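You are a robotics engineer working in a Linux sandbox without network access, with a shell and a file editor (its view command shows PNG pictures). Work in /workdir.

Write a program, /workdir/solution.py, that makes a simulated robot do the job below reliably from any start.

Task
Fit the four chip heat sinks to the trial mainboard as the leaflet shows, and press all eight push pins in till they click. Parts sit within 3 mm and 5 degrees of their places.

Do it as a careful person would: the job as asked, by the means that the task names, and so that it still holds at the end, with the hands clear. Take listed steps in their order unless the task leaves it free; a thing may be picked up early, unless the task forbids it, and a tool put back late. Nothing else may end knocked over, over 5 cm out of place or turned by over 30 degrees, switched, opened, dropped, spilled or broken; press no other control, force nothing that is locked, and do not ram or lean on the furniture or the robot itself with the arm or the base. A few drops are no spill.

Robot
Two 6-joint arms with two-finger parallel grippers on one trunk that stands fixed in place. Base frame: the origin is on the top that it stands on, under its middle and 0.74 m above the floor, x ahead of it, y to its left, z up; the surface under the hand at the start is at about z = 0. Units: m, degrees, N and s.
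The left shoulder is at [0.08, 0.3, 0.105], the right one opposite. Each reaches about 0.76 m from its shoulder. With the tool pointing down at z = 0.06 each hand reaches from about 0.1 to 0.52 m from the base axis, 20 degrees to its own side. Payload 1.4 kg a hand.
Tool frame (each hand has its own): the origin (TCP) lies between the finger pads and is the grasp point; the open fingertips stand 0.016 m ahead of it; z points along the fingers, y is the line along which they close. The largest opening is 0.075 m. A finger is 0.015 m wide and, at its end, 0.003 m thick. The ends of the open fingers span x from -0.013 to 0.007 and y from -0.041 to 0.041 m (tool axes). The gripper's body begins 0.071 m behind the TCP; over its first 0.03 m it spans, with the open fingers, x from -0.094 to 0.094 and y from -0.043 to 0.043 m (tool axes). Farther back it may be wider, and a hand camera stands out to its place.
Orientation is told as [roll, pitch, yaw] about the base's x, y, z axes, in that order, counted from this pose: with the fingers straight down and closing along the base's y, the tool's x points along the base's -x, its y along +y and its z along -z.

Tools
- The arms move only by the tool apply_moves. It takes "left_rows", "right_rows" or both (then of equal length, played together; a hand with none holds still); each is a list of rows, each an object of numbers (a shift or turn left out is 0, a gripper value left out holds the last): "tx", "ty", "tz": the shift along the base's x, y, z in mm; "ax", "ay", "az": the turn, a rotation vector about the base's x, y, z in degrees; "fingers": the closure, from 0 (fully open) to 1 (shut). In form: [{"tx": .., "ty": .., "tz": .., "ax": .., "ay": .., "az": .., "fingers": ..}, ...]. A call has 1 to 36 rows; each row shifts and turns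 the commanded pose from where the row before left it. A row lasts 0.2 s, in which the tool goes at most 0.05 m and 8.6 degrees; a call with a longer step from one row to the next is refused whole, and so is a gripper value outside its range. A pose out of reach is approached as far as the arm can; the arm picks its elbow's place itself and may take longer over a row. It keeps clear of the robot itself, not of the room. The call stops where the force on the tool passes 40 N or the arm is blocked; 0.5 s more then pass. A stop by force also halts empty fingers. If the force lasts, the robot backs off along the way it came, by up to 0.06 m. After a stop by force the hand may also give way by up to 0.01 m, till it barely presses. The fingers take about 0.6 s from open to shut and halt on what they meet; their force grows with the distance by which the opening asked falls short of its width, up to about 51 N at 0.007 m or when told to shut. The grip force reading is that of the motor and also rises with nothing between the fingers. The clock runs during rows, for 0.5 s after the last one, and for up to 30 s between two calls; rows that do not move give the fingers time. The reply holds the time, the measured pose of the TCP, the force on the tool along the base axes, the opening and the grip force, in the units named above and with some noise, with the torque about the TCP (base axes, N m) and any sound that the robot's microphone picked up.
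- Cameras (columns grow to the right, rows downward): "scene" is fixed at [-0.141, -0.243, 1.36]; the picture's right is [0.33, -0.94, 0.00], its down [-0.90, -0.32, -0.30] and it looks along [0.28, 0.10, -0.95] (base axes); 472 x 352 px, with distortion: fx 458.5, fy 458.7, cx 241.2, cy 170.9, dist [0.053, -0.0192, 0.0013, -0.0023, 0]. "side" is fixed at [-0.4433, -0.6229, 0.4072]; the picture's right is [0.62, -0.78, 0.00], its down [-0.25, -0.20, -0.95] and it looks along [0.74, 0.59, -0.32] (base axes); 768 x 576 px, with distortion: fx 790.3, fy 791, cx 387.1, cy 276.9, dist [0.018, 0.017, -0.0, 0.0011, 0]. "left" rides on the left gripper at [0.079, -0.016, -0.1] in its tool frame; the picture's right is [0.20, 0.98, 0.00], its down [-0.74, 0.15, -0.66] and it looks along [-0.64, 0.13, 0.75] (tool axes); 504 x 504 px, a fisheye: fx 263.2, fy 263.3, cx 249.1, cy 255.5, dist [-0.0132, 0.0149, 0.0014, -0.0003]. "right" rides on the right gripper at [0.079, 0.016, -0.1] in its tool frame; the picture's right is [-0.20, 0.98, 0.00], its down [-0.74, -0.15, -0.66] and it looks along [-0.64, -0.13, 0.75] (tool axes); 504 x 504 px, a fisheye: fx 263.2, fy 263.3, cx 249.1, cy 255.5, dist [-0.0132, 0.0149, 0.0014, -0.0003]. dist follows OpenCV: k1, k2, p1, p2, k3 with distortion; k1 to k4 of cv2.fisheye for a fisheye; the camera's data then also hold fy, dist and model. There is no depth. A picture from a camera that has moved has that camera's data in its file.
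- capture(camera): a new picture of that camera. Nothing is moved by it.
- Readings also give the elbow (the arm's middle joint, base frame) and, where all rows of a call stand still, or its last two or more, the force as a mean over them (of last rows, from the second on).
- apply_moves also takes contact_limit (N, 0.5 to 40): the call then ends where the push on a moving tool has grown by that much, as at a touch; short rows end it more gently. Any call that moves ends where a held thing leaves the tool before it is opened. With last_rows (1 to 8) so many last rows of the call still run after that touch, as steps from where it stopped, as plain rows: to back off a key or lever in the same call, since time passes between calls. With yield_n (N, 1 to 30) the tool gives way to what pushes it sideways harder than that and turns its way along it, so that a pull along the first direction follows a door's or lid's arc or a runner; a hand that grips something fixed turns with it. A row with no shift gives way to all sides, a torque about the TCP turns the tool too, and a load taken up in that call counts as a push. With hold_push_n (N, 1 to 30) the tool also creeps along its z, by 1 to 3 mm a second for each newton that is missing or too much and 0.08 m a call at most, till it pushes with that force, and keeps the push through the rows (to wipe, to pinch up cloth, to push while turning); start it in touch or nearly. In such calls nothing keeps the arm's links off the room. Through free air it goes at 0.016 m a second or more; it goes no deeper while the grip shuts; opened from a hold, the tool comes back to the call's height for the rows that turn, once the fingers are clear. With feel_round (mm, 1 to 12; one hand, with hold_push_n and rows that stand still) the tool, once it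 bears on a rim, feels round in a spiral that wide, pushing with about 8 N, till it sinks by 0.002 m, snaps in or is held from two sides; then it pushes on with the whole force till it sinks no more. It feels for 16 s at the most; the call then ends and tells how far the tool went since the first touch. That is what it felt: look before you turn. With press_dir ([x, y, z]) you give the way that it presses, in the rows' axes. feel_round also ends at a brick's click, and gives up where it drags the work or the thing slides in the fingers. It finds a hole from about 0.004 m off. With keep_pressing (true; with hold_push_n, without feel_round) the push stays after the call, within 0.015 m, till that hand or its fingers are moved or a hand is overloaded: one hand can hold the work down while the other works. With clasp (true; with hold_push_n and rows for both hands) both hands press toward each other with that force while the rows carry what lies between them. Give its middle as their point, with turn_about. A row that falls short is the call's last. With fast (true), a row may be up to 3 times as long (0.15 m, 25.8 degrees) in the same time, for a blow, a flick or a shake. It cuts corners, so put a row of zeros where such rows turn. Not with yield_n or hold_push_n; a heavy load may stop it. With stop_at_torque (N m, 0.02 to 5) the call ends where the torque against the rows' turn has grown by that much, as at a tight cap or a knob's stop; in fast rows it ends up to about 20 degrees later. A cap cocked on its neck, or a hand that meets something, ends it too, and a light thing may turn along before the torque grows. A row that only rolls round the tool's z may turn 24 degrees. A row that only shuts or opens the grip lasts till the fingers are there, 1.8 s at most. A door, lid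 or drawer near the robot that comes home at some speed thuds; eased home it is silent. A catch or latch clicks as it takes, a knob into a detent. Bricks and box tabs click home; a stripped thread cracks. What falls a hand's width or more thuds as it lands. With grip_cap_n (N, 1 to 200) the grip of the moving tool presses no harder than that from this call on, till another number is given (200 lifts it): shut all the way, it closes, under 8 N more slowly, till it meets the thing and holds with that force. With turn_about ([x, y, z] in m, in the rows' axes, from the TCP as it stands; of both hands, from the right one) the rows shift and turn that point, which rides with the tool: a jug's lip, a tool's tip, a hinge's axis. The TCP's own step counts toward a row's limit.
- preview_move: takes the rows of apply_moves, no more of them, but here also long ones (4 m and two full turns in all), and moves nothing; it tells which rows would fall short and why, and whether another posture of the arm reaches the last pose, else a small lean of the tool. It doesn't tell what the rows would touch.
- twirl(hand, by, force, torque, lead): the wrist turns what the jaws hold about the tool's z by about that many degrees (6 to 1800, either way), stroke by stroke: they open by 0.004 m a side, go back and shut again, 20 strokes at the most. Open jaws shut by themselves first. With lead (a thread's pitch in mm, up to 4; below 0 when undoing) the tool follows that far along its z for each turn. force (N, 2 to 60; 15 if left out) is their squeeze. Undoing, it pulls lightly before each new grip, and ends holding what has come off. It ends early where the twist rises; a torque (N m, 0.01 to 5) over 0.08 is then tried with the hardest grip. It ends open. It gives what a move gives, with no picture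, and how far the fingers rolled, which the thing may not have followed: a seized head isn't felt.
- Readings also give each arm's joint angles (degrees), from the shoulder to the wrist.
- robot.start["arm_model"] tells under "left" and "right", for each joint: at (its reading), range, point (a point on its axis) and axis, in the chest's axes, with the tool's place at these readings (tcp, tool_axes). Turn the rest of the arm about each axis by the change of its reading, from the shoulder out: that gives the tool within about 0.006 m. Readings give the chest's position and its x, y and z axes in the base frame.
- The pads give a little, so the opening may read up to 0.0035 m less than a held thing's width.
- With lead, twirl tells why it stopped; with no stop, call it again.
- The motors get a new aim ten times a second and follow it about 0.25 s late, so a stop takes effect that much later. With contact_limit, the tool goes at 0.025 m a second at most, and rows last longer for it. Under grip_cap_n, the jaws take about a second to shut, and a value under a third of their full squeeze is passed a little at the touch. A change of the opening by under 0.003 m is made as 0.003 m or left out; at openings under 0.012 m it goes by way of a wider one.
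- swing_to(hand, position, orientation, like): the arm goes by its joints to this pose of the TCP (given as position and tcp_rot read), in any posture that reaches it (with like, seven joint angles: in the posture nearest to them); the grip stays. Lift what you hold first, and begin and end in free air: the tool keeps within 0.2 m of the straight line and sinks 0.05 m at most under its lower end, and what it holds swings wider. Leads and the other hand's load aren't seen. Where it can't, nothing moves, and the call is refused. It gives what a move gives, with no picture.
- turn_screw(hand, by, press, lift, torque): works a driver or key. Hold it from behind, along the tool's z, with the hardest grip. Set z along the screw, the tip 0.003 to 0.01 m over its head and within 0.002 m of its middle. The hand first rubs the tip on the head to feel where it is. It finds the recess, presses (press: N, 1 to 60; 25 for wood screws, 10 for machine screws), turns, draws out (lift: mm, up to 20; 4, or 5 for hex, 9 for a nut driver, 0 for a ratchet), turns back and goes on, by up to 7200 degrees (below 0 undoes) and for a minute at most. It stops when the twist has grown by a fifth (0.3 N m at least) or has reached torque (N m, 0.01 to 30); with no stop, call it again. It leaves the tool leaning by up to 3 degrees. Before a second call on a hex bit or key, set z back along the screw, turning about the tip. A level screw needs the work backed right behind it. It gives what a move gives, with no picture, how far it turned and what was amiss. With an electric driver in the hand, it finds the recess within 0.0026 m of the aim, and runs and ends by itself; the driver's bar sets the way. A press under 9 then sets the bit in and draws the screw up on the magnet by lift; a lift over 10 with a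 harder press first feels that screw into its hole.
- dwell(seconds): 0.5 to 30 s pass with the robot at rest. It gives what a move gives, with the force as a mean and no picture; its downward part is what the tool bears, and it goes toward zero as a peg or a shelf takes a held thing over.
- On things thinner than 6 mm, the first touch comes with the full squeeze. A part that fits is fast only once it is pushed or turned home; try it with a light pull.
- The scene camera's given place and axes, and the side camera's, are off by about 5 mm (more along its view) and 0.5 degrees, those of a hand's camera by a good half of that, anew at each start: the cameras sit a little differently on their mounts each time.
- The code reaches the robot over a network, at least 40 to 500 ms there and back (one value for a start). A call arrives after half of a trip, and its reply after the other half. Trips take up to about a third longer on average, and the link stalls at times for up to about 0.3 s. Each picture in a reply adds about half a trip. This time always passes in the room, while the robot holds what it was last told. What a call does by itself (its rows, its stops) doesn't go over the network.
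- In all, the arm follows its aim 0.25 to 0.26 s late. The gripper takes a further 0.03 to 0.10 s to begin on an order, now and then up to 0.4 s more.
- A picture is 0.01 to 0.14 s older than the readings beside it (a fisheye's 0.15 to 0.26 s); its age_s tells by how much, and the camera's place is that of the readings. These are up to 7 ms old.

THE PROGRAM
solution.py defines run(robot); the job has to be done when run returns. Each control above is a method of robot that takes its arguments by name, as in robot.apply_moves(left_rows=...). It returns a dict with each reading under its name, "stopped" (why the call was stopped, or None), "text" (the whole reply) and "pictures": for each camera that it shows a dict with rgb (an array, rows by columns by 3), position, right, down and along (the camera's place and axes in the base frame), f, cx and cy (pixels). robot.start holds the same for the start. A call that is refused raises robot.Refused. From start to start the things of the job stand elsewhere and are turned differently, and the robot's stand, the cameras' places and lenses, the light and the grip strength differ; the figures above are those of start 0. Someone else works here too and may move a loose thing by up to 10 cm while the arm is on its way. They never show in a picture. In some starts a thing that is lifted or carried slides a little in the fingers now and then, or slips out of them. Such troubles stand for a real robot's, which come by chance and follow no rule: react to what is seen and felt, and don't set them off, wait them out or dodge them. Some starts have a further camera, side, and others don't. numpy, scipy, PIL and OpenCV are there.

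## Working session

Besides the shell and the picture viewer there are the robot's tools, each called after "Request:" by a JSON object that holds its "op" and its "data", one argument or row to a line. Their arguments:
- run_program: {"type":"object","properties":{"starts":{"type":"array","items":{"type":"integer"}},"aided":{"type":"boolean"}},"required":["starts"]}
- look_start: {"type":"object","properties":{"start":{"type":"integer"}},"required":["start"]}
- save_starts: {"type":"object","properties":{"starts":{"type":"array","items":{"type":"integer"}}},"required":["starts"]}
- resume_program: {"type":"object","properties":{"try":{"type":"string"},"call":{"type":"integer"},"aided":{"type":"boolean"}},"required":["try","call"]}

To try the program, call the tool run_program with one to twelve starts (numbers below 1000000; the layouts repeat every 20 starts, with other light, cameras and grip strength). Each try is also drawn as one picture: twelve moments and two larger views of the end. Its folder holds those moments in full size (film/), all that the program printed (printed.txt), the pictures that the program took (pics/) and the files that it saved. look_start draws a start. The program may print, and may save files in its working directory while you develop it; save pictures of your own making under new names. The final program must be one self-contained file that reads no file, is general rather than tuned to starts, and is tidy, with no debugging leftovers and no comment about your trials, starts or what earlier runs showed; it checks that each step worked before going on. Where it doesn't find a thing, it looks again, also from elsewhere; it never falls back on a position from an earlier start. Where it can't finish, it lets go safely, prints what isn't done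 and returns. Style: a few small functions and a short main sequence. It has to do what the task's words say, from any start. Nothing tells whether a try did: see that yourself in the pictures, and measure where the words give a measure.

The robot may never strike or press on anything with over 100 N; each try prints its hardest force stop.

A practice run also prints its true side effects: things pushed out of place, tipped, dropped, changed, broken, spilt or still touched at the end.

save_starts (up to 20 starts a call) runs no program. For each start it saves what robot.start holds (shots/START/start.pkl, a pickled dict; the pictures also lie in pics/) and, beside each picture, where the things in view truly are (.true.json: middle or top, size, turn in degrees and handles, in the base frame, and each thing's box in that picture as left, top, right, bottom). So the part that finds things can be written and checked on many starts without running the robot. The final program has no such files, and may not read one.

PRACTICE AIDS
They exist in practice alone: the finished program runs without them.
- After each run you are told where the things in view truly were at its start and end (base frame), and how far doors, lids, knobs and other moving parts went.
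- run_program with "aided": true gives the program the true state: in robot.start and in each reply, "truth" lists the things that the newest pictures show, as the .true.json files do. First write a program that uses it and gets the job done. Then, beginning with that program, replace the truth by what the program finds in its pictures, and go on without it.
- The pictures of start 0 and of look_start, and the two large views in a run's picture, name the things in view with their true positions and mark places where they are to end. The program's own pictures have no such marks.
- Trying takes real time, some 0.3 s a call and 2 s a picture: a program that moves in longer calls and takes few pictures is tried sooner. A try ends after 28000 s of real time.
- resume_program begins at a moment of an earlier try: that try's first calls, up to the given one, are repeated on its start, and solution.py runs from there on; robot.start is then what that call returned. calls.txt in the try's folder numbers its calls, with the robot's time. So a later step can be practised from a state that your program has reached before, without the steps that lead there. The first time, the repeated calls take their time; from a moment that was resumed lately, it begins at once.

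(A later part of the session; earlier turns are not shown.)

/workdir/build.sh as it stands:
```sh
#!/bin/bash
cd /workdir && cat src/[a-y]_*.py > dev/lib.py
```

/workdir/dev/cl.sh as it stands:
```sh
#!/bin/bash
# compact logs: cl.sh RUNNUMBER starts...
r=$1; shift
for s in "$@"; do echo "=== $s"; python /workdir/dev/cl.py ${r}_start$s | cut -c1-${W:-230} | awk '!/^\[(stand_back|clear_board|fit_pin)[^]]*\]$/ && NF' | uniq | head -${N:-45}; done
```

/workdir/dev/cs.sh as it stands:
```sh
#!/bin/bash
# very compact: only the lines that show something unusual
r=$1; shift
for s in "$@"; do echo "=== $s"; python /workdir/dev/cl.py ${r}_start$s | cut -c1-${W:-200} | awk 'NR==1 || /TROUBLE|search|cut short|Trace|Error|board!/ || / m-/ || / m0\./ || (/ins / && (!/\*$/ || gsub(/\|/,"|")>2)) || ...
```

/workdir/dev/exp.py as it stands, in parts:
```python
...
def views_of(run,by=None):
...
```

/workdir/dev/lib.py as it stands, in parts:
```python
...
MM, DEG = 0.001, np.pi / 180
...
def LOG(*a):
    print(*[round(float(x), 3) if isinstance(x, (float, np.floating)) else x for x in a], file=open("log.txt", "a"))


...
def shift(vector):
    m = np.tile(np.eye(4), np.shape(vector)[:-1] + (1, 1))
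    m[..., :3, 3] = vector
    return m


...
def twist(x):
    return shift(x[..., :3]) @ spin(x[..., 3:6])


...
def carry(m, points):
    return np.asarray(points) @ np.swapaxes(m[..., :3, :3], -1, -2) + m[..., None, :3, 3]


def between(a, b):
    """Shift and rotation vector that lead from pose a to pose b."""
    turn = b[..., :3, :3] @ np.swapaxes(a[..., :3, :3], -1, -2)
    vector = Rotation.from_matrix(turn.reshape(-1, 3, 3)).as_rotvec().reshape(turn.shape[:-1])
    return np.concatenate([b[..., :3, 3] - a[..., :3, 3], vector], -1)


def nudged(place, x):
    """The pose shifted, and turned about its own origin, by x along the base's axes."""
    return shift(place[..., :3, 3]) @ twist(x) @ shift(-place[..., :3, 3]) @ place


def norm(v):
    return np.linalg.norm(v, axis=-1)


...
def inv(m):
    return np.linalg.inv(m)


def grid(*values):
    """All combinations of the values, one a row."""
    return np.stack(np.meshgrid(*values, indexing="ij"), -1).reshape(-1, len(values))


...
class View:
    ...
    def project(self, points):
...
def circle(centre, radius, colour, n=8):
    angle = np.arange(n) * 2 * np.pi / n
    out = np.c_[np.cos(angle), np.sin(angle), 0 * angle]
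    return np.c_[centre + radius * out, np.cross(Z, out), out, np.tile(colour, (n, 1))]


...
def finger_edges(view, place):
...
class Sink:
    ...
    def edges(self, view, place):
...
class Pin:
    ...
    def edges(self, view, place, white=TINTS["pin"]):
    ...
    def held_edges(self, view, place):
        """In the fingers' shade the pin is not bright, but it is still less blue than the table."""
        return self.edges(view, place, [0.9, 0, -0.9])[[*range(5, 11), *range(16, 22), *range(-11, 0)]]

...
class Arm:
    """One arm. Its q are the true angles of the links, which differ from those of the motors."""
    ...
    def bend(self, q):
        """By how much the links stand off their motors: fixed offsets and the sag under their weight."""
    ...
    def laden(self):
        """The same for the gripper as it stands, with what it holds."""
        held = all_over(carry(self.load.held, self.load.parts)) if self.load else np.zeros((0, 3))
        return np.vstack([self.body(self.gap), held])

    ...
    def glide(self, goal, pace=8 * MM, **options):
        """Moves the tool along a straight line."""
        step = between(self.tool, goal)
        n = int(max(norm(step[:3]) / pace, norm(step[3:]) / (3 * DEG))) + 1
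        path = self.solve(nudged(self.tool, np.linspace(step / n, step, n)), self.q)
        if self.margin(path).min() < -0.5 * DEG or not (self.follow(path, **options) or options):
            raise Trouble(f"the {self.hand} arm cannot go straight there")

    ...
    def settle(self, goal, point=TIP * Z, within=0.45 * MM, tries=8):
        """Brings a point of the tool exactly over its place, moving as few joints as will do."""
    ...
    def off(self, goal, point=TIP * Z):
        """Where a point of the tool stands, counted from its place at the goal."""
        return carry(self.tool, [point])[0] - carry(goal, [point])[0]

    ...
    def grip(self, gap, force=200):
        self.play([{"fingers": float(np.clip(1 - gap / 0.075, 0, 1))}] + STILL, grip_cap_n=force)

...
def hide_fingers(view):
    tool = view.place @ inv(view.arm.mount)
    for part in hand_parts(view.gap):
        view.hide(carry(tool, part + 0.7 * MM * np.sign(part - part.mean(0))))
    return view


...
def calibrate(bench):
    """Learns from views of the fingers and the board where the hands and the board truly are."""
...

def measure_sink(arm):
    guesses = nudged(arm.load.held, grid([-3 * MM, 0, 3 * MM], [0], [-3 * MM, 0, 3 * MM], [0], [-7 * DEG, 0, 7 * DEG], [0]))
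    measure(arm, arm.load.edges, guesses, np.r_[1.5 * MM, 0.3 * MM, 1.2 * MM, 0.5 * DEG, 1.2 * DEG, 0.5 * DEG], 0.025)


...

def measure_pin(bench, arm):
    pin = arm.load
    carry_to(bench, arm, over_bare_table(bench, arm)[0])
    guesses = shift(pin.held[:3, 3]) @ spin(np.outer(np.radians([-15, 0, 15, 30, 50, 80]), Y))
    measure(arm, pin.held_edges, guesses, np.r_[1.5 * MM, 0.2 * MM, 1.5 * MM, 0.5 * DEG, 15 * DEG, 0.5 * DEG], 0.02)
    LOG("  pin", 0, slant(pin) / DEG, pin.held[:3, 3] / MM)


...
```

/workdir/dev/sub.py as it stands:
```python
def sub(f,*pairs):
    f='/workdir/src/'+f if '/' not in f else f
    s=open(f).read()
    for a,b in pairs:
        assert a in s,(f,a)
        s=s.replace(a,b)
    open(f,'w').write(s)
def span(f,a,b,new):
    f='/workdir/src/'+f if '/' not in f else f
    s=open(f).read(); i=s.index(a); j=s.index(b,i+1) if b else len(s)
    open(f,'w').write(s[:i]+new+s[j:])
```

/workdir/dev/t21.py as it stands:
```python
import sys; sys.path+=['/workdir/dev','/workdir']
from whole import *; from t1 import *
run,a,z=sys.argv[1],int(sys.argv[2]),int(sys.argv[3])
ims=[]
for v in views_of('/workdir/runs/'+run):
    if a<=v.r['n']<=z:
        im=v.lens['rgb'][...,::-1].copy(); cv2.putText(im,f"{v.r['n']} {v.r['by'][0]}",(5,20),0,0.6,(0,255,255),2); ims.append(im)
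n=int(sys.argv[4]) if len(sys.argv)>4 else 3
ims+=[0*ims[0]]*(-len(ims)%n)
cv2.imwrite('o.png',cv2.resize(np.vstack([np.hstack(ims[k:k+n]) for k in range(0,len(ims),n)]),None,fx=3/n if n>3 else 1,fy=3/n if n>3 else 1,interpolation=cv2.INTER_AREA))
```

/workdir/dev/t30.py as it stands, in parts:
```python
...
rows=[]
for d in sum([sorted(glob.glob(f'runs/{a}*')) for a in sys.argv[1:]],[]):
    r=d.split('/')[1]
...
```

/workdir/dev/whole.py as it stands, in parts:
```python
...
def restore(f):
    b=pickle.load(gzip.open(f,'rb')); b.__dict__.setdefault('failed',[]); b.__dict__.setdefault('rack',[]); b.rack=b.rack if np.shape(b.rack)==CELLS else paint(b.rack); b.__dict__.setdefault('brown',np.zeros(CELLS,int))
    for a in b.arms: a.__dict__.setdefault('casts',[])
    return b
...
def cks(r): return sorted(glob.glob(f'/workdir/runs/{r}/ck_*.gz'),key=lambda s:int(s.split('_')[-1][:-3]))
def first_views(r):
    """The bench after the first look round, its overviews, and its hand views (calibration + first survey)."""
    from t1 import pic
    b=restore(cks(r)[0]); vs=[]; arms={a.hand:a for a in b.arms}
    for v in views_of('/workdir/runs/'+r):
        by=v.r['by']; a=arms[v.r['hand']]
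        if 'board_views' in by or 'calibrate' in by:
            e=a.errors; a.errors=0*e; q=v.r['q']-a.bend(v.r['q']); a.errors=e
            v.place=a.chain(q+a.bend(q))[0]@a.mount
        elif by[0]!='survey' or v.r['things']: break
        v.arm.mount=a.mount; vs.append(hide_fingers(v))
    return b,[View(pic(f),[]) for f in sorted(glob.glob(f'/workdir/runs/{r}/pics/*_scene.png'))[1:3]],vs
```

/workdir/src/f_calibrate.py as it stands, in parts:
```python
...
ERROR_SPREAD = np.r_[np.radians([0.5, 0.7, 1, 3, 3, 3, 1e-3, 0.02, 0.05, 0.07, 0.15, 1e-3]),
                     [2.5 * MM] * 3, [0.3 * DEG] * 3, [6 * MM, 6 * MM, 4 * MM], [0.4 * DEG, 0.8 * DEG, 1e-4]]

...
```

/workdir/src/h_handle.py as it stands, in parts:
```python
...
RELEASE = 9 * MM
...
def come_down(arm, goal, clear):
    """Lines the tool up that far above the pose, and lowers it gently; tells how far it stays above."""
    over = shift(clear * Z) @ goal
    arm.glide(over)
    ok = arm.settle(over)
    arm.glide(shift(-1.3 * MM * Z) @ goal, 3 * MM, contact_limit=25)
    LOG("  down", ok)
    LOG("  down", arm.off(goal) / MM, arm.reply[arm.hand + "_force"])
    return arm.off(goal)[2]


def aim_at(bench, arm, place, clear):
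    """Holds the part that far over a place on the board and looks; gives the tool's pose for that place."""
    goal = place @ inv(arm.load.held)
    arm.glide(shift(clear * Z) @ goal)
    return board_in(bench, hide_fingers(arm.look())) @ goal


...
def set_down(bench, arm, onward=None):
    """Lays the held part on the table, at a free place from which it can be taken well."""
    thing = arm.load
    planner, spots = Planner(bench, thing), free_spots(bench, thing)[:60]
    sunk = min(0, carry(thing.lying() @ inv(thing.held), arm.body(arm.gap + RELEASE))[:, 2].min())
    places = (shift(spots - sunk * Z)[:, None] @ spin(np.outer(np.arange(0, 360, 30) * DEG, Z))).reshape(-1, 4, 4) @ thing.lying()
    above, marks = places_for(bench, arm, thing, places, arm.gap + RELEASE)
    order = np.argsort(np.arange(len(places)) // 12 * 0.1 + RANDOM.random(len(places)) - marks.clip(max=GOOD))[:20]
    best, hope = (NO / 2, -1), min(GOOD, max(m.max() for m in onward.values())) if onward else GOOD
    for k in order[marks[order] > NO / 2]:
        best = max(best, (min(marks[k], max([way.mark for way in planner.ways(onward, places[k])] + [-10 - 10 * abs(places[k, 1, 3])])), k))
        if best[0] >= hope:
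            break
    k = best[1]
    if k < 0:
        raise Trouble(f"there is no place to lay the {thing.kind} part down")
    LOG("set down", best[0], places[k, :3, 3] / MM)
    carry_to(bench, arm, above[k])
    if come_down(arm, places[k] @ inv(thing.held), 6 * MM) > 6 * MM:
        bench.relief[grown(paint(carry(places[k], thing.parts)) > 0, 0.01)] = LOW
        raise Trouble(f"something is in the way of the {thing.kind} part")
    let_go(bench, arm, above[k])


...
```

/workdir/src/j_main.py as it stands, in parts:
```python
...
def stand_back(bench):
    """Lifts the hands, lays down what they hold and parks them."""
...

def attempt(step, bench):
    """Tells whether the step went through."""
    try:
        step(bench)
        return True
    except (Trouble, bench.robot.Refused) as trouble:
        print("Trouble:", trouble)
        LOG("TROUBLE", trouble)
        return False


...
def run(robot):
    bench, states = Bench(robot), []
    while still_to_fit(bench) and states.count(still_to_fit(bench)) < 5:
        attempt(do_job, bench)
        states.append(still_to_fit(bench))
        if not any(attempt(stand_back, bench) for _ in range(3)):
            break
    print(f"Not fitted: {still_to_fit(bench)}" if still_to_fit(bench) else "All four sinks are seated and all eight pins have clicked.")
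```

```bash
cd /workdir; dev/cs.sh 062 55 57 58; W=260 N=40 dev/cl.sh 062 59 | tail -22
```

```text
=== 55
 rms0.51/10 rms0.67/20 rack0.53 Fpi:0.94 Fpi:0.91 Fpi:0.91 Fpi:0.87 Fpi:0.86 Fpi:0.85 Fpi:0.75
 pick black l #198 m3.4 @491,305,0 A4 s0.81/0.67 h49:1.2,21.1 seat m3.7 ih0.80(-1.4,-3.9,-2°) |L1.7 ih0.71(1.1,2.3,-0°) |L-0.2 ok0.71(0.2,-0.0,-0.2,0°)
 pick gold l #150 m2.5 @179,328,-0 s0.83/0.77 h39:4.1,21.7 seat m3.3 ih0.91(-0.6,-1.4,1°) |L2.0 ih0.89(0.0,-0.0,0°) |L2.3 ih0.91(-0.1,0.0,-1°) |L2.4 ih0.81(-0.1,0.1,0°) |L-2.0 ok0.75(0.1,-0.2,0.4,0°)
 pick pin r #492 m-1.3 @316,-457,6 s0.88/0.76 d0.6,-0.5,2.1 h30:1.0,13.8 SET m3.3 @205,35
picks: 16 sinks: 4 inserts: 8
=== 57
 rms0.53/10 rms0.65/20 rack0.53 Fst:1.00 Fpi:0.90 Fpi:0.90 Fpi:0.89 Fpi:0.87 Fpi:0.85 Fpi:0.95
search ['pin'] [ 0.1 -0.07 0.01]
 pick pin l #490 m0.3 @308,-35,16 s1.00/0.89 d-0.2,0.3,2.3 h30:1.0,14.2 SET m3.6 @275,210
picks: 17 sinks: 4 inserts: 8
=== 58
 rms0.56/10 rms2.16/20 rack0.62 Fpi:0.94 Fpi:0.94 Fpi:0.93 Fpi:0.90 Fpi:0.89 Fpi:0.89 Fpi:0.88
search ['pin'] None
 pick gold l #84 m3.2 @354,374,1 s0.87/0.78 h39:0.4,18.5 seat m2.8 ih0.80(-0.7,0.0,0°) |L1.8 ih0.65(-1.0,0.9,-2°) |L-1.3 ok0.84(-0.0,-0.2,0.3,0°)
TROUBLE the fingers do not get down round the pin part
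search ['pin'] [ 0.34 -0.29 0.01] Fpi:0.84
 pick pin l #144 m0.9 @472,82,5 s0.91/0.77 h8:-1.5,12.2 SET m3.3 @205,-35
 pick pin r #186 m0.7 @341,-289,9 s0.81/0.94 d0.2,0.5,3.5
TROUBLE the fingers do not get down round the pin part
search ['pin'] [ 0.34 -0.29 0.01] Fpi:0.87
 pick pin r #504 m0.3 @341,-289,8 s1.00/0.93 d-0.2,0.3,3.4 h30:-0.1,14.6 SET m3.3 @205,-35
picks: 19 sinks: 4 inserts: 8
 pick pin r #348 m3.4 @318,-180,14 s1.00/0.80 d-0.2,0.4,1.8 h9:-2.1,12.8 SET m3.6 @205,-0
 pick black l #192 m3.5 @401,153,0 s0.85/0.72 h49:1.0,20.0 seat m3.7 ih0.84(0.3,0.0,0°) |L-1.2 ok0.68(-0.2,0.1,-0.1,0°)
 pick gold l #204 m2.8 @347,278,1 s0.82/0.69 h39:1.7,20.6 seat m2.6 ih0.77(-0.6,-0.7,-0°) |L-1.1 ok0.60(-0.4,-0.9,1.5,0°)
 pick blue l #138 m2.9 @152,83,-1 s0.93/0.69 h35:1.4,20.6 seat m2.6 ih0.75(0.3,-1.4,-1°) |L0.0 ok0.63(0.5,0.1,0.3,0°)
 pick silver l #192 m3.4 @249,179,1 s0.82/0.56 d-1.9,1.5,-2.6 h33:-1.2,18.7 seat m3.6 ih0.64(0.8,-2.8,3°) |L2.8 ih0.60(-0.0,0.3,0°) |L3.2 ih0.68(0.1,-0.2,0°) |L2.5 ih0.64(-0.0,-0.3,-0°) |L2.8 ih0.72(-0.0,0.2,-0°) |L2.7 ih0.70(0.1,0.0,0°) |L3.0
TROUBLE the silver sink does not go down between its guides
[stand_back 369] SET m3.7 @170,-70 d-0.0,-0.1,3.8
search ['silver'] [ 0.17 -0.07 0.01] Fsi:0.39
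 pick silver r #192 m3.5 @169,-70,2 s0.80/0.56 d-0.8,-0.8,-2.0 h33:-0.4,19.0 seat m3.7 ih0.60(-0.5,0.0,-1°) |L-1.0 ok0.75(0.0,-0.0,0.9,0°)
 pick pin r #354 m1.8 @481,-238,4 s1.00/0.88 h8:-1.5,11.2 sw85 ih1.00 P33°(-0.2,10.4)
  ins m2.6 @31,96 e71 |6.4 4.4 -0.7/13N*
 pick pin r #354 m2.7 @204,-0,4 s0.97/0.28 h8:-1.5,10.9 sw85 ih1.00 P30°(0.0,10.2)
  ins m2.6 @49,20 e90 |5.4 3.6 2.4/13N -1.7/17N*
[fit_pin 516]bb
 pick pin l #348 m2.6 @209,-218,6 s0.97/0.78 d0.1,-0.6,2.7 h8:-2.1,13.6 sw85 ih0.28
TROUBLE the pin part is not seen well in the fingers
[stand_back 557] SET m3.7 @205,35 d-1.6,-2.9,8.8
TROUBLE something is in the way of the pin part
[stand_back 571] SET m3.4 @170,-70 d0.9,0.2,10.8
TROUBLE something is in the way of the pin part
[stand_back 586] SET m3.7 @205,105 d0.2,-3.4,8.8
TROUBLE something is in the way of the pin part
```

```bash
cd /workdir && head -8 runs/062_start59/log.txt | cut -c1-100; awk '/^pick silver left/{p=1} p' runs/062_start59/log.txt | head -30 | cut -c1-110; python dev/t21.py 062_start59 516 601; python - <<'E'
import sys; sys.path+=['/workdir/dev','/workdir']
from whole import *
for r in ('062_start59','062_start58','062_start57'):
  b=restore(cks(r)[0])
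  for a in b.arms: print(a.hand,(a.errors/ERROR_SPREAD).round(1))
E
```

```text
anchor True [ 0.2  -0.7   1.5  -0.19 -0.05 -0.  ]
anchor True [-2.1   1.1  -3.    0.3   0.53  0.05]
fingers 0.957
rms 0.55 10
fingers 0.898
rms 0.622 20
anchor True [-2.6   0.1  -0.3   0.01  0.2   0.  ]
anchor True [ 0.8 -2.9 -1.4  0.   0.  -0.2]
pick silver left 192 3.386 [249.06 178.87   1.04]
  spot 0.822 0.562 [ 1.37 -0.44 -0.72  0.    0.02 -0.18]
  down True
  down [-1.94  1.46 -2.64] [-0.6, 0.4, 0.6]
  held 0.033 [-1.22  0.   18.74]
seat [  3.62 -99.  ]
  in hand 0.64 [ 0.85 -0.28 -2.78  0.01  3.42 -0.49]
  board 0.585 [-0.24  0.16  0.42 -0.06  0.01 -0.01]
  lined False [-0.04  0.78  6.34]
  lowered [-0.74 -1.18  2.75] [3.2, -3.5, 12.1]
  in hand 0.6 [-0.03  0.08  0.27  0.08  0.34 -0.06]
  board 0.574 [-0.49  1.74 -0.35 -0.61 -0.05  0.1 ]
  lined False [-0.07  0.02  7.58]
  lowered [-0.84  0.1   3.17] [-1.9, 3.3, 8.2]
  in hand 0.68 [ 0.08  0.11 -0.17  0.14  0.17 -0.1 ]
  board 0.607 [-0.58 -0.23  0.46  0.08 -0.06 -0.13]
  lined True [ 0.17 -0.4   8.09]
  lowered [-0.91  0.14  2.52] [2.0, -3.5, 12.9]
  in hand 0.64 [-0.03 -0.07 -0.27  0.07 -0.28 -0.  ]
  board 0.574 [-0.17  0.18  0.45 -0.04 -0.05 -0.11]
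  lined True [-0.06  0.03  6.77]
  lowered [ 0.38 -0.55  2.8 ] [2.5, -3.9, 11.8]
  in hand 0.717 [-0.01 -0.    0.18 -0.07 -0.03  0.08]
  board 0.607 [-0.47  0.26 -0.05 -0.05 -0.28 -0.11]
  lined True [ 0.29 -0.17  8.1 ]
  lowered [-0.23  0.3   2.7 ] [-0.2, 1.9, 7.8]
  in hand 0.7 [ 0.08  0.07  0.01  0.14  0.16 -0.09]
  board 0.64 [-0.36 -0.1   0.19  0.09 -0.06 -0.14]
  lined False [-0.12 -0.25  8.08]
  lowered [-0.44  0.04  2.98] [1.4, -2.4, 12.2]
left [ 0.1 -0.2 -0.4 -0.5  0.   0.7  0.   0.  -0.3 -0.2  0.5  0.  -0.1 -0.4 -3.  -0.7 -0.6  1.3 -0.5 -0.6  0.1  0.3 -0.7 -0. ]
right [-0.6  0.2  0.2 -0.7 -0.   0.6  0.  -0.  -0.2  0.5  0.3  0.   0.4  0.1 -1.1 -0.1  1.6  0.3 -0.6 -0.9  0.4 -0.4 -1.4 -0. ]
left [ 0.1  0.1 -0.8  0.5 -0.1  0.6  0.  -0.3 -0.6  0.   0.1  0.   0.6 -0.9 -0.7 -0.5 -0.4  0.4  0.1  0.6 -0.6  0.2 -0.6 -0. ]
right [-0.5  0.6 -0.8  1.7 -0.   0.9  0.  -0.8 -0.9 -0.  -0.5  0.  -0.4  0.6  3.   0.5 -0.6 -0.2  2.4 -0.2 -1.6  0.6 -1.3 -0. ]
left [-0.4  0.3 -0.5  0.7  0.1  0.5 -0.  -0.  -0.2  0.8  0.2 -0.  -0.6 -0.8  1.1 -0.5 -0.2  0.9 -0.1  0.8 -0.7 -0.  -1.3  0. ]
right [ 0.2  0.4 -0.4  0.2 -0.2  0.3 -0.   0.1 -0.7  0.4  0.5  0.  -0.5 -0.3 -1.6 -0.3 -0.5 -0.3 -0.5  0.4 -0.3 -0.4 -1.2  0. ]
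```

View /workdir/o.png

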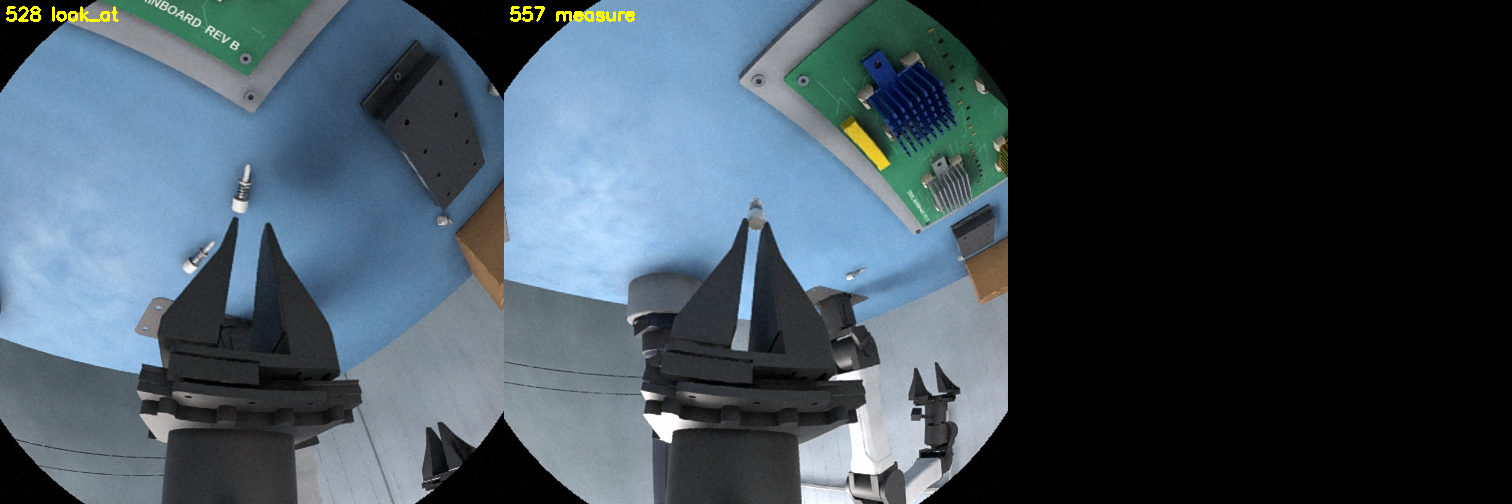

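```bash
cd /workdir && grep -n "def overlay" -A12 dev/*.py | cut -c1-220 | head -16; awk '/^pick pin left 348/{p=1} p' runs/062_start59/log.txt | head -9 | cut -c1-110; python - <<'E' 2>&1 | grep -v WARN
import sys; sys.path+=['/workdir/dev','/workdir']
from whole import *; from t1 import *
vs=list(views_of('runs/062_start59'))
def crop(v,rows,m,c,r=45,k=8):
    uv=v.project(carry(m,rows)); c=v.project(carry(m,[c]))[0].round().astype(int)
    im=cv2.resize(v.lens['rgb'][c[1]-r:c[1]+r,c[0]-r:c[0]+r,::-1],None,fx=k*0.6,fy=k*0.6,interpolation=cv2.INTER_CUBIC)
    for p in uv: cv2.circle(im,tuple(((p-c+r+0.5)*k*0.6).round().astype(int)),1,(0,0,255),-1)
    return im
out=[]
v=[v for v in vs if v.r['n']==557][0]; L=v.r['load']; print(L.held.round(4),v.gap)
out.append(crop(v,np.vstack([finger_edges(v,None)[:,:3],carry(L.held,L.held_edges(v,v.r['tool']@L.held)[:,:3])]),v.r['tool'],[0,0,0.012]))
w=[v for v in vs if 'measure_pin' in v.r['by']][0]; L=w.r['load']
out.append(crop(w,np.vstack([finger_edges(w,None)[:,:3],carry(L.held,L.held_edges(w,w.r['tool']@L.held)[:,:3])]),w.r['tool'],[0,0,0.012]))
w=[v for v in vs if 'measure_sink' in v.r['by'] and v.r['load'].kind=='silver'][2]; L=w.r['load']
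out.append(crop(w,np.vstack([finger_edges(w,None)[:,:3],carry(L.held,L.edges(w,w.r['tool']@L.held)[:,:3])]),w.r['tool'],[0,0,0.012],90,4))
cv2.imwrite('o.png',np.hstack(out))
E
```

```text
dev/t1.py:10:def overlay(t,v,size=70,zoom=4,place=None):
dev/t1.py-11-    place=t.place if place is None else place
dev/t1.py-12-    c=v.project(carry(place,[0.011*Z]))[0].round()
dev/t1.py-13-    im=cv2.resize(cv2.getRectSubPix(v.lens['rgb'],(size+1,size+1),tuple(map(float,c)))[...,::-1],None,fx=zoom,fy=zoom,interpolation=cv2.INTER_CUBIC)
dev/t1.py-14-    for p in v.project(carry(place,t.edges(v,place)[:,:3])): cv2.circle(im,tuple(((p-c+size/2+0.5)*zoom-0.5).round().astype(int).tolist()),1,(0,0,255),-1)
dev/t1.py-15-    return im
pick pin left 348 2.605 [ 209.05 -218.25    5.75]
anchor True [-0.5  -1.3  -0.8  -0.15 -0.17 -0.1 ]
  spot 0.97 0.776 [-0.16 -2.45 -0.85 -2.29 -4.94  0.86]
  down True
  down [ 0.09 -0.59  2.71] [0.3, -7.6, 2.6]
  held 0.008 [-2.15  0.   13.6 ]
  swing 84.851 1.288 21.229 [-1.6  -1.38 -0.96]
anchor True [ 0.7  -1.2   2.1  -0.38 -0.12 -0.1 ]
  in hand 0.278 [-0.27 -0.12  0.52  0.29 -3.99 -0.15]
[[ 0.87  0.    0.5  -0.  ]
 [ 0.    1.    0.    0.  ]
 [-0.5   0.    0.87  0.01]
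 [ 0.    0.    0.    1.  ]] 0.0083
```

View /workdir/o.png

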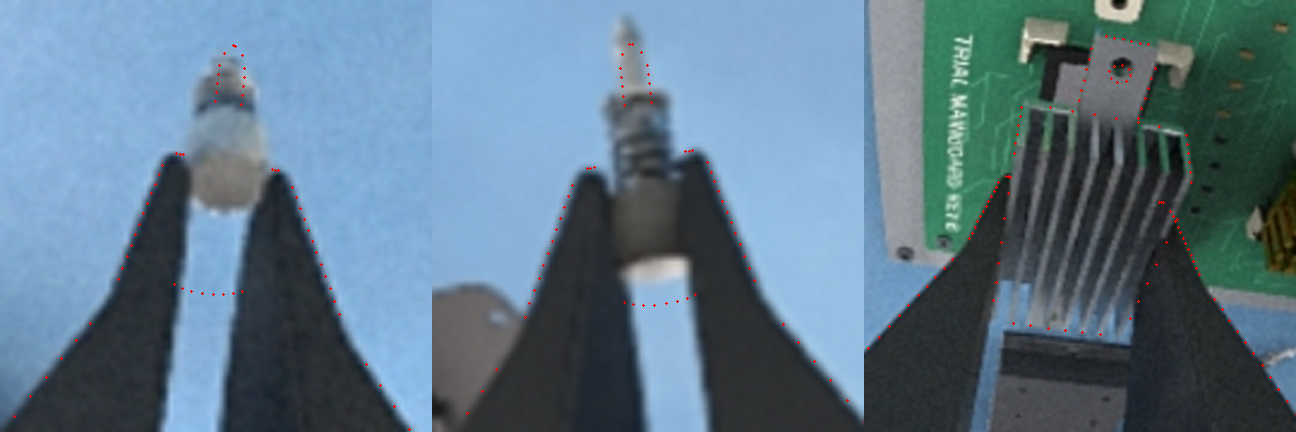

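```bash
cd /workdir && cat > dev/t35.py <<'E'
import sys; sys.path+=['/workdir/dev','/workdir']
from whole import *; from t1 import *
lib.LOG=lambda *a: None
def recal(r,show=True):
    b=restore(cks(r)[0]); old=[a.errors.copy() for a in b.arms]; vs={'left':[],'right':[]}; arms={a.hand:a for a in b.arms}
    for a in b.arms: a.errors=np.zeros(24)
    for v in views_of('/workdir/runs/'+r):
        if 'calibrate' not in v.r['by']: break
        a=v.arm=arms[v.r['hand']]; m=v.r['q']-a.bend(v.r['q']); v.motors=v.r['q']-a.bend(m); v.slack=np.zeros(6); vs[a.hand].append(v)
    b.board=b.rough_board; lib.close_views=lambda bench,arm,p,n: vs[arm.hand]
    keep=[]; adj=adjust
    def adjust2(*a): keep[:]=[adj(*a)]; return keep[0]
    lib.adjust=adjust2; out=calibrate(b); r_=keep[0][2:]
    k=0
    for a,o in zip(b.arms,old):
        n=sum(s[0].arm is a for s in b.sightings); res=r_[k+24:k+30+6*n].reshape(-1,6); k+=30+6*n
        if show: print(r,a.hand,'mount',(a.errors[12:15]/MM).round(1),(o[12:15]/MM).round(1),'res',np.abs(res).max(1).round(1))
    return b,out
if __name__=='__main__':
    for r in sys.argv[1:]: recal(r)
E
python dev/t35.py 062_start58 062_start59; python - <<'E'
import glob,re,numpy as np
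np.set_printoptions(precision=1,suppress=True,linewidth=170)
num=lambda l:[float(x) for x in re.findall(r'-?\d+\.?\d*(?:e-?\d+)?',l)]
A=[]
for f in glob.glob('runs/05[57]*/log.txt')+glob.glob('runs/06[02]*/log.txt'):
    k=None
    for l in open(f):
        w=l.split()
        if w[:2]==['pick','pin']: k=num(l)
        if w[:1]==['down'] and w[1] not in('True','False') and k: A.append((num(l)[2],num(l)[5],k[0],*k[2:5],int(f.split('start')[1][:2]))); k=None
A=np.array(A); print(len(A),np.percentile(A[:,0],[5,25,50,75,90,95]),np.percentile(A[:,1],[5,50,95])); print(A[A[:,0]>1.9])
E
```

```text
062_start58 left mount [ 1.4 -2.3 -1.7] [ 1.4 -2.3 -1.7] res [2.2 0.6 1.8 0.5 1.3 0.5 0.4 1.  1.1 0.7 0.5]
062_start58 right mount [-1.1  1.5  7.6] [-1.1  1.5  7.6] res [ 2.2  1.3  1.4  1.7  0.8  0.9  0.8 22.4  1.4  0.9  0.8]
062_start59 left mount [-0.2 -1.  -7.4] [-0.2 -1.  -7.4] res [1.6 0.9 1.  0.9 1.2 0.6 0.9 0.4 0.6 0.6 0.5]
062_start59 right mount [ 0.9  0.3 -2.7] [ 0.9  0.3 -2.7] res [1.6 1.  1.4 1.2 0.9 1.5 1.  0.3 1.  0.4 1. ]
170 [-1.2 -0.4  0.2  1.   1.9  2.3] [0.9 3.4 6.2]
[[   2.     5.3  390.   352.1   71.5    8.7   46. ]
 [   3.1    5.8  549.   380.9    6.9    6.7   46. ]
 [   1.9    4.1  312.   287.4 -628.     6.2   52. ]
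 [   2.1    5.6  142.   317.9 -385.8    5.8   50. ]
 [   1.9    5.2  396.   312.8 -147.9    5.8   49. ]
 [   2.4    9.1  348.   217.6 -257.4    6.    53. ]
 [   4.     8.2  146.   341.8 -288.1    6.9   58. ]
 [   3.5    7.5  186.   340.5 -289.5    8.7   58. ]
 [   3.4    7.3  504.   340.7 -288.7    8.    58. ]
 [   2.7    2.6  348.   209.1 -218.2    5.8   59. ]
 [   3.     2.2  348.   482.2   23.1    6.6   55. ]
 [   1.9    2.2  396.   474.6  -85.     5.4   55. ]
 [   1.9    3.4  352.   349.3   -1.     6.    56. ]
 [   2.3    4.1  490.   308.2  -34.8   16.1   57. ]
 [   2.6    4.5  552.    44.5 -132.9    7.3   57. ]
 [   2.5    2.7  348.   482.2   23.3    6.5   55. ]
 [   2.1    6.2  492.   316.  -456.9    6.1   55. ]]
```

```bash
cd /workdir && cat > dev/t36.py <<'E'
import sys; sys.path+=['/workdir/dev','/workdir']
from whole import *; from t1 import *
for r in sys.argv[1:]:
    b=restore(cks(r)[0]); vs={'left':[],'right':[]}
    for v in views_of('/workdir/runs/'+r):
        if not {'calibrate','board_views'}&set(v.r['by']): break
        vs[v.r['hand']].append(v)
    s=r[4:]
    for a in b.arms:
        out=[]
        for sp in ([2.5*MM]*3+[0.3*DEG]*3,[3*MM,3*MM,6*MM]+[0.4*DEG]*3):
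            for v in vs[a.hand]: v.place=a.given_mount
            cam=a.given_mount; local=inv(cam)
            x,share,cov=fit(vs[a.hand],finger_edges,lambda x:cam@twist(x)@local,sp,(14,8,4,2,2))
            out.append(between(np.eye(4),inv(twist(x)))/np.repeat([MM,DEG],3))
        s+=f"\n  {a.hand[0]} final {(a.errors[12:18]/np.repeat([MM,DEG],3)).round(1)} fingers {out[0].round(1)} wide-narrow {(out[1]-out[0]).round(1)} {share:.2f}"
    print(s)
print(np.sqrt(np.diag(cov))/np.repeat([MM,DEG],3))
E
python dev/t36.py 062_start5{5,7,8,9} 060_start5{4,6} 057_start5{0,1,2,3}
```

```text
start55
  l final [ 1.2 -1.6  0.4  0.2 -0.5  0.2] fingers [ 1.2 -1.3  0.5  0.4 -0.5  0.3] wide-narrow [ 0.  0. -0. -0. -0.  0.] 0.98
  r final [-1.   0.5 -3.2 -0.5 -0.1 -0. ] fingers [-1.   0.9 -3.2 -0.2 -0.1 -0. ] wide-narrow [ 0.  0. -0.  0. -0.  0.] 0.91
start57
  l final [-1.6 -2.1  2.8 -0.1 -0.1  0.3] fingers [-1.7 -1.9  2.9  0.1 -0.1  0.3] wide-narrow [-0. -0.  0.  0.  0.  0.] 0.92
  r final [-1.2 -0.7 -3.9 -0.1 -0.1 -0.1] fingers [-1.2 -0.1 -3.8  0.2 -0.2 -0.1] wide-narrow [ 0.  0. -0.  0. -0. -0.] 0.95
start58
  l final [ 1.4 -2.3 -1.7 -0.2 -0.1  0.1] fingers [ 1.3 -1.7 -1.8  0.2 -0.1  0.2] wide-narrow [-0.  0. -0.  0.  0.  0.] 0.95
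  r final [-1.1  1.5  7.6  0.1 -0.2 -0.1] fingers [-1.1  1.9  7.5  0.4 -0.2 -0.1] wide-narrow [ 0.  0.  0.  0. -0.  0.] 0.95
start59
  l final [-0.2 -1.  -7.4 -0.2 -0.2  0.4] fingers [-0.2 -0.6 -7.4  0.  -0.1  0.4] wide-narrow [-0.  0. -0.  0.  0. -0.] 0.95
  r final [ 0.9  0.3 -2.7 -0.   0.5  0.1] fingers [ 0.9  0.6 -2.4  0.2  0.4  0.1] wide-narrow [-0.  0. -0.  0.  0.  0.] 0.90
start54
  l final [-0.6  4.5  4.1 -0.1 -0.1 -0.1] fingers [-0.8  4.9  4.1  0.1  0.  -0.1] wide-narrow [-0.  0.  0.  0.  0.  0.] 0.93
  r final [-0.4 -1.6 -4.7 -0.3  0.1  0.2] fingers [-0.3 -1.2 -4.7 -0.   0.1  0.2] wide-narrow [ 0. -0. -0. -0. -0.  0.] 0.91
start56
  l final [ 1.  -0.1 -6.4 -0.3  0.   0.1] fingers [ 0.8  0.4 -6.3 -0.   0.1  0.1] wide-narrow [-0. -0. -0. -0.  0. -0.] 0.97
  r final [-1.   2.3  0.2 -0.3 -0.  -0.2] fingers [-1.1  2.6  0.2 -0.   0.  -0.2] wide-narrow [-0. -0. -0. -0.  0. -0.] 0.94
start50
  l final [ 1.1 -1.3  3.6 -0.3  0.1  0. ] fingers [ 1.  -0.9  3.6 -0.1  0.1  0.1] wide-narrow [-0.  0.  0.  0.  0.  0.] 0.97
  r final [ 0.9  1.  -3.  -0.2  0.1  0.1] fingers [ 0.9  1.4 -3.1  0.   0.1  0.1] wide-narrow [ 0.  0. -0.  0. -0. -0.] 0.95
start51
  l final [-1.9 -0.3  2.2  0.   0.2  0. ] fingers [-1.9  0.1  2.2  0.3  0.2  0. ] wide-narrow [-0.  0.  0.  0.  0. -0.] 0.96
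  r final [-0.1 -3.4 -4.  -0.1  0.  -0.2] fingers [-0.1 -3.  -4.   0.2  0.1 -0.2] wide-narrow [-0.  0. -0.  0.  0.  0.] 0.93
start52
  l final [-2.1 -2.1  1.2  0.3  0.   0.3] fingers [-2.2 -1.9  1.4  0.5  0.1  0.3] wide-narrow [ 0.  0.  0.  0. -0.  0.] 0.96
  r final [-1.8  2.2  3.1 -0.   0.2  0.1] fingers [-1.9  2.3  3.4  0.2  0.2  0.1] wide-narrow [-0.  0.  0.  0.  0. -0.] 0.96
start53
  l final [ 1.2  0.8 -0.9 -0.1 -0.2 -0.2] fingers [ 1.1  1.1 -0.9  0.1 -0.2 -0.2] wide-narrow [ 0.  0.  0.  0. -0.  0.] 0.94
  r final [ 1.   2.  -1.4  0.1  0.   0.2] fingers [ 1.   2.3 -1.3  0.3 -0.   0.2] wide-narrow [ 0.  0.  0.  0. -0.  0.] 0.93
[0.12 0.1  0.13 0.05 0.06 0.03]
```

```bash
cd /workdir && cat > dev/t37.py <<'E'
import sys; sys.path+=['/workdir/dev','/workdir']
from whole import *; from t1 import *
def firsts(runs):
    for r in runs:
        prev=None
        for v in views_of('/workdir/runs/'+r):
            if 'measure_sink' in v.r['by'] and prev and 'look_at' in prev: yield r,hide_fingers(v)
            prev=v.r['by']
spread=np.r_[1.5*MM,0.3*MM,1.2*MM,0.5*DEG,1.2*DEG,0.5*DEG]
if __name__=='__main__':
  runs=[d.split('/')[1] for a in sys.argv[1:] for d in sorted(glob.glob(f'runs/{a}*'))]; n=0; keep=[]
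  for r,v in firsts(runs):
    L,tool=v.r['load'],v.r['tool']; fits=[]; n+=1
    for g in nudged(L.held,grid([-3*MM,0,3*MM],[0],[-3*MM,0,3*MM],[0],[-7*DEG,0,7*DEG],[0])):
        x,share,_=fit([v],L.edges,lambda x:tool@nudged(g,x),spread,(7,5,3,2,2)); c=between(L.held,nudged(g,x))
        fits.append((share-0.025*min(norm(c/spread),4),share,c/np.repeat([MM,DEG],3)))
    best=max(fits,key=lambda f:f[0]); mid=fits[13]; f=lambda t:f"{t[1]:.2f} {t[2][[0,2,4]].round(1)}"
    if abs(best[2][2])>1.6 or abs(best[2][4])>2.5: print(r[4:],v.r['n'],L.kind,'best',f(best),'mid',f(mid),'near',f(max((t for t in fits if abs(t[2][2])<1.6 and abs(t[2][4])<2.5),key=lambda t:t[0],default=mid)))
  print(n)
E
python dev/t37.py 055 057 060_start54 060_start56 062
```

```text
start54 246 black best 0.87 [-1.7 -3.7 -2.5] mid 0.67 [ 0.4  0.4 -2.3] near 0.67 [ 0.7 -0.  -1.8]
start54 355 silver best 0.72 [-0.  -1.8  0.2] mid 0.70 [-0.2 -1.6  0.2] near 0.70 [-0.5 -1.1 -0.1]
start55 210 black best 0.80 [-1.4 -3.9 -1.8] mid 0.63 [ 0.7  0.4 -2.2] near 0.63 [ 0.7  0.9 -2. ]
start57 330 blue best 0.91 [-0.3 -1.  -6.2] mid 0.78 [ 0.  -1.1 -2. ] near 0.82 [ 0.1 -1.2 -1.4]
start59 302 silver best 0.64 [ 0.8 -2.8  3.4] mid 0.50 [-0.5 -0.8  1.1] near 0.60 [-2.   1.1 -0.5]
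41
```

```bash
cd /workdir && python - <<'E'
import sys; sys.path.insert(0,'dev')
from sub import *
sub('f_calibrate.py',("[2.5 * MM] * 3, [0.3 * DEG] * 3, [6 * MM","[2 * MM, 2 * MM, 4 * MM], [0.3 * DEG] * 3, [6 * MM"))
span('h_handle.py','    arm.glide(shift(-1.3 * MM * Z) @ goal, 3 * MM','def aim_at','''    for beyond in (1.3 * MM, 3.3 * MM, 5.3 * MM):
        arm.glide(shift(-beyond * Z) @ goal, 3 * MM, contact_limit=25)
        LOG("  down", arm.off(goal) / MM, arm.reply[arm.hand + "_force"])
        if arm.off(goal)[2] < 1.4 * MM:
            break
    return arm.off(goal)[2]


''')
sub('h_handle.py',("    ok = arm.settle(over)\n","    arm.settle(over)\n"),
("    if come_down(arm, places[k] @ inv(thing.held), 6 * MM) > 6 * MM:","    if come_down(arm, places[k] @ inv(thing.held), 6 * MM) > 6 * MM and thing.kind != \"pin\":"))
sub('j_main.py',('''def attempt(step, bench):''','''def let_down(bench):
    """Lowers what the hands hold straight down till it touches, lets go and stands back."""
    for arm in filter(Arm.holds, bench.arms):
        arm.glide(shift(-carry(arm.tool, arm.laden())[:, 2].min() * Z) @ arm.tool, contact_limit=20)
        arm.grip(arm.gap + RELEASE)
    stand_back(bench)


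def attempt(step, bench):'''),
("if not any(attempt(stand_back, bench) for _ in range(3)):","if not any(attempt(step, bench) for step in (stand_back, stand_back, stand_back, let_down)):"))
E
./build.sh; sed -n '/^def come_down/,/^def aim_at/p' src/h_handle.py
```

```text
def come_down(arm, goal, clear):
    """Lines the tool up that far above the pose, and lowers it gently; tells how far it stays above."""
    over = shift(clear * Z) @ goal
    arm.glide(over)
    arm.settle(over)
    for beyond in (1.3 * MM, 3.3 * MM, 5.3 * MM):
        arm.glide(shift(-beyond * Z) @ goal, 3 * MM, contact_limit=25)
        LOG("  down", arm.off(goal) / MM, arm.reply[arm.hand + "_force"])
        if arm.off(goal)[2] < 1.4 * MM:
            break
    return arm.off(goal)[2]


def aim_at(bench, arm, place, clear):
```

Request:
{"op": "run_program", "data": {
  "starts": [59,60,61,62],
  "aided": true
}}

```text
start 59: the program ran to its end; ended at 1681 s after 889 calls; force stops 0; side effects: none; picture: runs/063_start59/film.png
truly, at the start (base frame, m): chip heat sink middle [0.399, 0.158, 0.013], turned -64.0 degrees; chip heat sink middle [0.346, 0.283, 0.009], turned -132.0 degrees; chip heat sink middle [0.151, 0.088, 0.012], turned -22.0 degrees; chip heat sink middle [0.248, 0.183, 0.008], turned 12.0 degrees; push pin middle [0.476, -0.222, 0.004], turned 179.0 degrees; push pin middle [0.396, 0.377, 0.004], turned -86.0 degrees; push pin middle [0.435, -0.323, 0.004], turned -46.0 degrees; push pin middle [0.157, -0.213, 0.004], turned -12.0 degrees; push pin middle [0.218, -0.209, 0.004], turned -50.0 degrees; push pin middle [0.308, -0.417, 0.004], turned -67.0 degrees; push pin middle [0.306, -0.175, 0.011], turned -179.0 degrees; push pin middle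 [0.432, -0.232, 0.004], turned -31.0 degrees; carton middle [0.48, 0.475, 0.045], turned 0.0 degrees; carton middle [0.48, -0.555, 0.045], turned 0.0 degrees; trial mainboard leaflet middle [0.624, -0.04, 0.133], turned -90.0 degrees; carton middle [0.48, 0.705, 0.045], turned 0.0 degrees
truly, at the end (base frame, m): chip heat sink middle [0.4, 0.008, 0.026], turned -90.0 degrees; chip heat sink middle [0.402, -0.11, 0.022], turned 90.0 degrees; chip heat sink middle [0.318, 0.014, 0.025], turned 90.0 degrees; chip heat sink middle [0.32, -0.104, 0.021], turned -90.0 degrees; push pin middle [0.391, 0.046, 0.021], turned -172.0 degrees; push pin middle [0.396, 0.377, 0.004], turned -86.0 degrees; push pin middle [0.32, -0.062, 0.021], turned -106.0 degrees; push pin middle [0.406, -0.077, 0.021], turned -175.0 degrees; push pin middle [0.316, 0.045, 0.021], turned 75.0 degrees; push pin middle [0.398, -0.143, 0.021], turned -106.0 degrees; push pin middle [0.409, -0.03, 0.021], turned 173.0 degrees; push pin middle [0.32, -0.017, 0.021], turned 170.0 degrees; carton middle [0.48, -0.555, 0.045], turned 0.0 degrees; carton middle [0.48, 0.475, 0.045], turned 0.0 degrees; carton middle [0.48, 0.705, 0.045], turned 0.0 degrees; fin pack middle [0.285, 0.925, 0.01], turned -90.0 degrees
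7 troubles; Not fitted: 1 of the pins

start 60: the program ran to its end; ended at 2156 s after 1061 calls; force stops 0; side effects: none; picture: runs/063_start60/film.png
truly, at the start (base frame, m): chip heat sink middle [0.396, 0.153, 0.013], turned 8.0 degrees; chip heat sink middle [0.203, 0.183, 0.009], turned -162.0 degrees; chip heat sink middle [0.372, 0.257, 0.012], turned -73.0 degrees; chip heat sink middle [0.184, 0.016, 0.008], turned 129.0 degrees; push pin middle [0.3, -0.411, 0.004], turned 80.0 degrees; push pin middle [0.268, -0.121, 0.011], turned -170.0 degrees; push pin middle [0.173, -0.417, 0.004], turned 114.0 degrees; push pin middle [0.219, -0.079, 0.004], turned -164.0 degrees; push pin middle [0.452, -0.029, 0.011], turned -84.0 degrees; push pin middle [0.479, -0.202, 0.004], turned -40.0 degrees; push pin middle [0.272, -0.221, 0.004], turned -63.0 degrees; push pin middle [0.157, -0.091, 0.004], turned -47.0 degrees; carton middle [0.48, 0.475, 0.045], turned 0.0 degrees; carton middle [0.48, -0.555, 0.045], turned 0.0 degrees; trial mainboard leaflet middle [0.607, 0.068, 0.133], turned -95.0 degrees; carton middle [0.48, 0.705, 0.045], turned 0.0 degrees
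truly, at the end (base frame, m): chip heat sink middle [0.4, 0.008, 0.026], turned -90.0 degrees; chip heat sink middle [0.402, -0.11, 0.022], turned -90.0 degrees; chip heat sink middle [0.318, 0.014, 0.025], turned -90.0 degrees; chip heat sink middle [0.32, -0.104, 0.021], turned 90.0 degrees; push pin middle [0.406, -0.077, 0.021], turned 16.0 degrees; push pin middle [0.409, -0.03, 0.021], turned 141.0 degrees; push pin middle [0.391, 0.046, 0.021], turned 158.0 degrees; push pin middle [0.398, -0.143, 0.021], turned 136.0 degrees; push pin middle [0.32, -0.062, 0.021], turned 127.0 degrees; push pin middle [0.32, -0.146, 0.021], turned 68.0 degrees; push pin middle [0.316, 0.045, 0.021], turned 177.0 degrees; push pin middle [0.32, -0.017, 0.021], turned -157.0 degrees; carton middle [0.48, -0.555, 0.045], turned 0.0 degrees; carton middle [0.48, 0.475, 0.045], turned 0.0 degrees; carton middle [0.48, 0.705, 0.045], turned 0.0 degrees
4 troubles; All four sinks are seated and all eight pins have clicked.

start 61: the program ran to its end; ended at 1304 s after 706 calls; force stops 0; side effects: none; picture: runs/063_start61/film.png
truly, at the start (base frame, m): chip heat sink middle [0.493, 0.402, 0.013], turned 66.0 degrees; chip heat sink middle [0.287, 0.311, 0.009], turned -8.0 degrees; chip heat sink middle [0.215, 0.424, 0.012], turned 17.0 degrees; chip heat sink middle [0.226, 0.054, 0.008], turned -105.0 degrees; push pin middle [0.275, -0.144, 0.004], turned 26.0 degrees; push pin middle [0.201, -0.29, 0.004], turned 23.0 degrees; push pin middle [0.281, -0.295, 0.004], turned 120.0 degrees; push pin middle [0.478, -0.213, 0.004], turned -106.0 degrees; push pin middle [0.334, -0.124, 0.004], turned -58.0 degrees; push pin middle [0.185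, -0.051, 0.004], turned -146.0 degrees; push pin middle [0.156, -0.169, 0.004], turned -4.0 degrees; push pin middle [0.434, -0.106, 0.004], turned 158.0 degrees; carton middle [0.48, -0.455, 0.045], turned 0.0 degrees; trial mainboard leaflet middle [0.596, 0.077, 0.133], turned -87.0 degrees; carton middle [0.48, 0.575, 0.045], turned 0.0 degrees
truly, at the end (base frame, m): chip heat sink middle [0.4, 0.108, 0.026], turned -90.0 degrees; chip heat sink middle [0.402, -0.01, 0.022], turned -90.0 degrees; chip heat sink middle [0.318, 0.114, 0.025], turned -90.0 degrees; chip heat sink middle [0.32, -0.004, 0.021], turned -90.0 degrees; push pin middle [0.398, -0.043, 0.021], turned 44.0 degrees; push pin middle [0.409, 0.07, 0.021], turned -157.0 degrees; push pin middle [0.32, 0.038, 0.021], turned 127.0 degrees; push pin middle [0.32, 0.083, 0.021], turned -135.0 degrees; push pin middle [0.316, 0.145, 0.021], turned -45.0 degrees; push pin middle [0.391, 0.146, 0.021], turned -172.0 degrees; push pin middle [0.32, -0.046, 0.021], turned -180.0 degrees; push pin middle [0.406, 0.023, 0.021], turned 119.0 degrees; carton middle [0.48, 0.575, 0.045], turned 0.0 degrees; carton middle [0.48, -0.455, 0.045], turned 0.0 degrees; carton middle [0.48, 0.805, 0.045], turned 0.0 degrees
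0 troubles; All four sinks are seated and all eight pins have clicked.

start 62: the program ran to its end; ended at 1505 s after 767 calls; force stops 0; side effects: none; picture: runs/063_start62/film.png
truly, at the start (base frame, m): chip heat sink middle [0.389, 0.137, 0.013], turned 66.0 degrees; chip heat sink middle [0.271, 0.219, 0.009], turned 3.0 degrees; chip heat sink middle [0.422, 0.31, 0.012], turned 154.0 degrees; chip heat sink middle [0.206, 0.365, 0.008], turned -26.0 degrees; push pin middle [0.221, -0.058, 0.004], turned -165.0 degrees; push pin middle [0.491, -0.116, 0.004], turned -42.0 degrees; push pin middle [0.243, -0.311, 0.004], turned 78.0 degrees; push pin middle [0.174, -0.078, 0.004], turned -120.0 degrees; push pin middle [0.497, -0.222, 0.004], turned -24.0 degrees; push pin middle [0.473, -0.308, 0.004], turned -35.0 degrees; push pin middle [0.425, -0.235, 0.004], turned 14.0 degrees; push pin middle [0.296, -0.337, 0.004], turned 58.0 degrees; carton middle [0.48, 0.475, 0.045], turned 0.0 degrees; carton middle [0.48, -0.555, 0.045], turned 0.0 degrees; trial mainboard leaflet middle [0.627, -0.054, 0.133], turned -88.0 degrees; carton middle [0.48, 0.705, 0.045], turned 0.0 degrees
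truly, at the end (base frame, m): chip heat sink middle [0.4, 0.008, 0.026], turned 90.0 degrees; chip heat sink middle [0.402, -0.11, 0.022], turned -90.0 degrees; chip heat sink middle [0.318, 0.014, 0.025], turned 90.0 degrees; chip heat sink middle [0.32, -0.104, 0.021], turned -90.0 degrees; push pin middle [0.391, 0.046, 0.021], turned 167.0 degrees; push pin middle [0.32, -0.146, 0.021], turned -60.0 degrees; push pin middle [0.32, -0.017, 0.021], turned -158.0 degrees; push pin middle [0.316, 0.045, 0.021], turned -172.0 degrees; push pin middle [0.406, -0.077, 0.021], turned 159.0 degrees; push pin middle [0.32, -0.062, 0.021], turned 98.0 degrees; push pin middle [0.409, -0.03, 0.021], turned -75.0 degrees; push pin middle [0.398, -0.143, 0.021], turned -119.0 degrees; carton middle [0.48, 0.475, 0.045], turned 0.0 degrees; carton middle [0.48, -0.555, 0.045], turned 0.0 degrees; carton middle [0.48, 0.705, 0.045], turned 0.0 degrees; fin pack middle [0.285, 0.925, 0.01], turned -90.0 degrees
0 troubles; All four sinks are seated and all eight pins have clicked.
```

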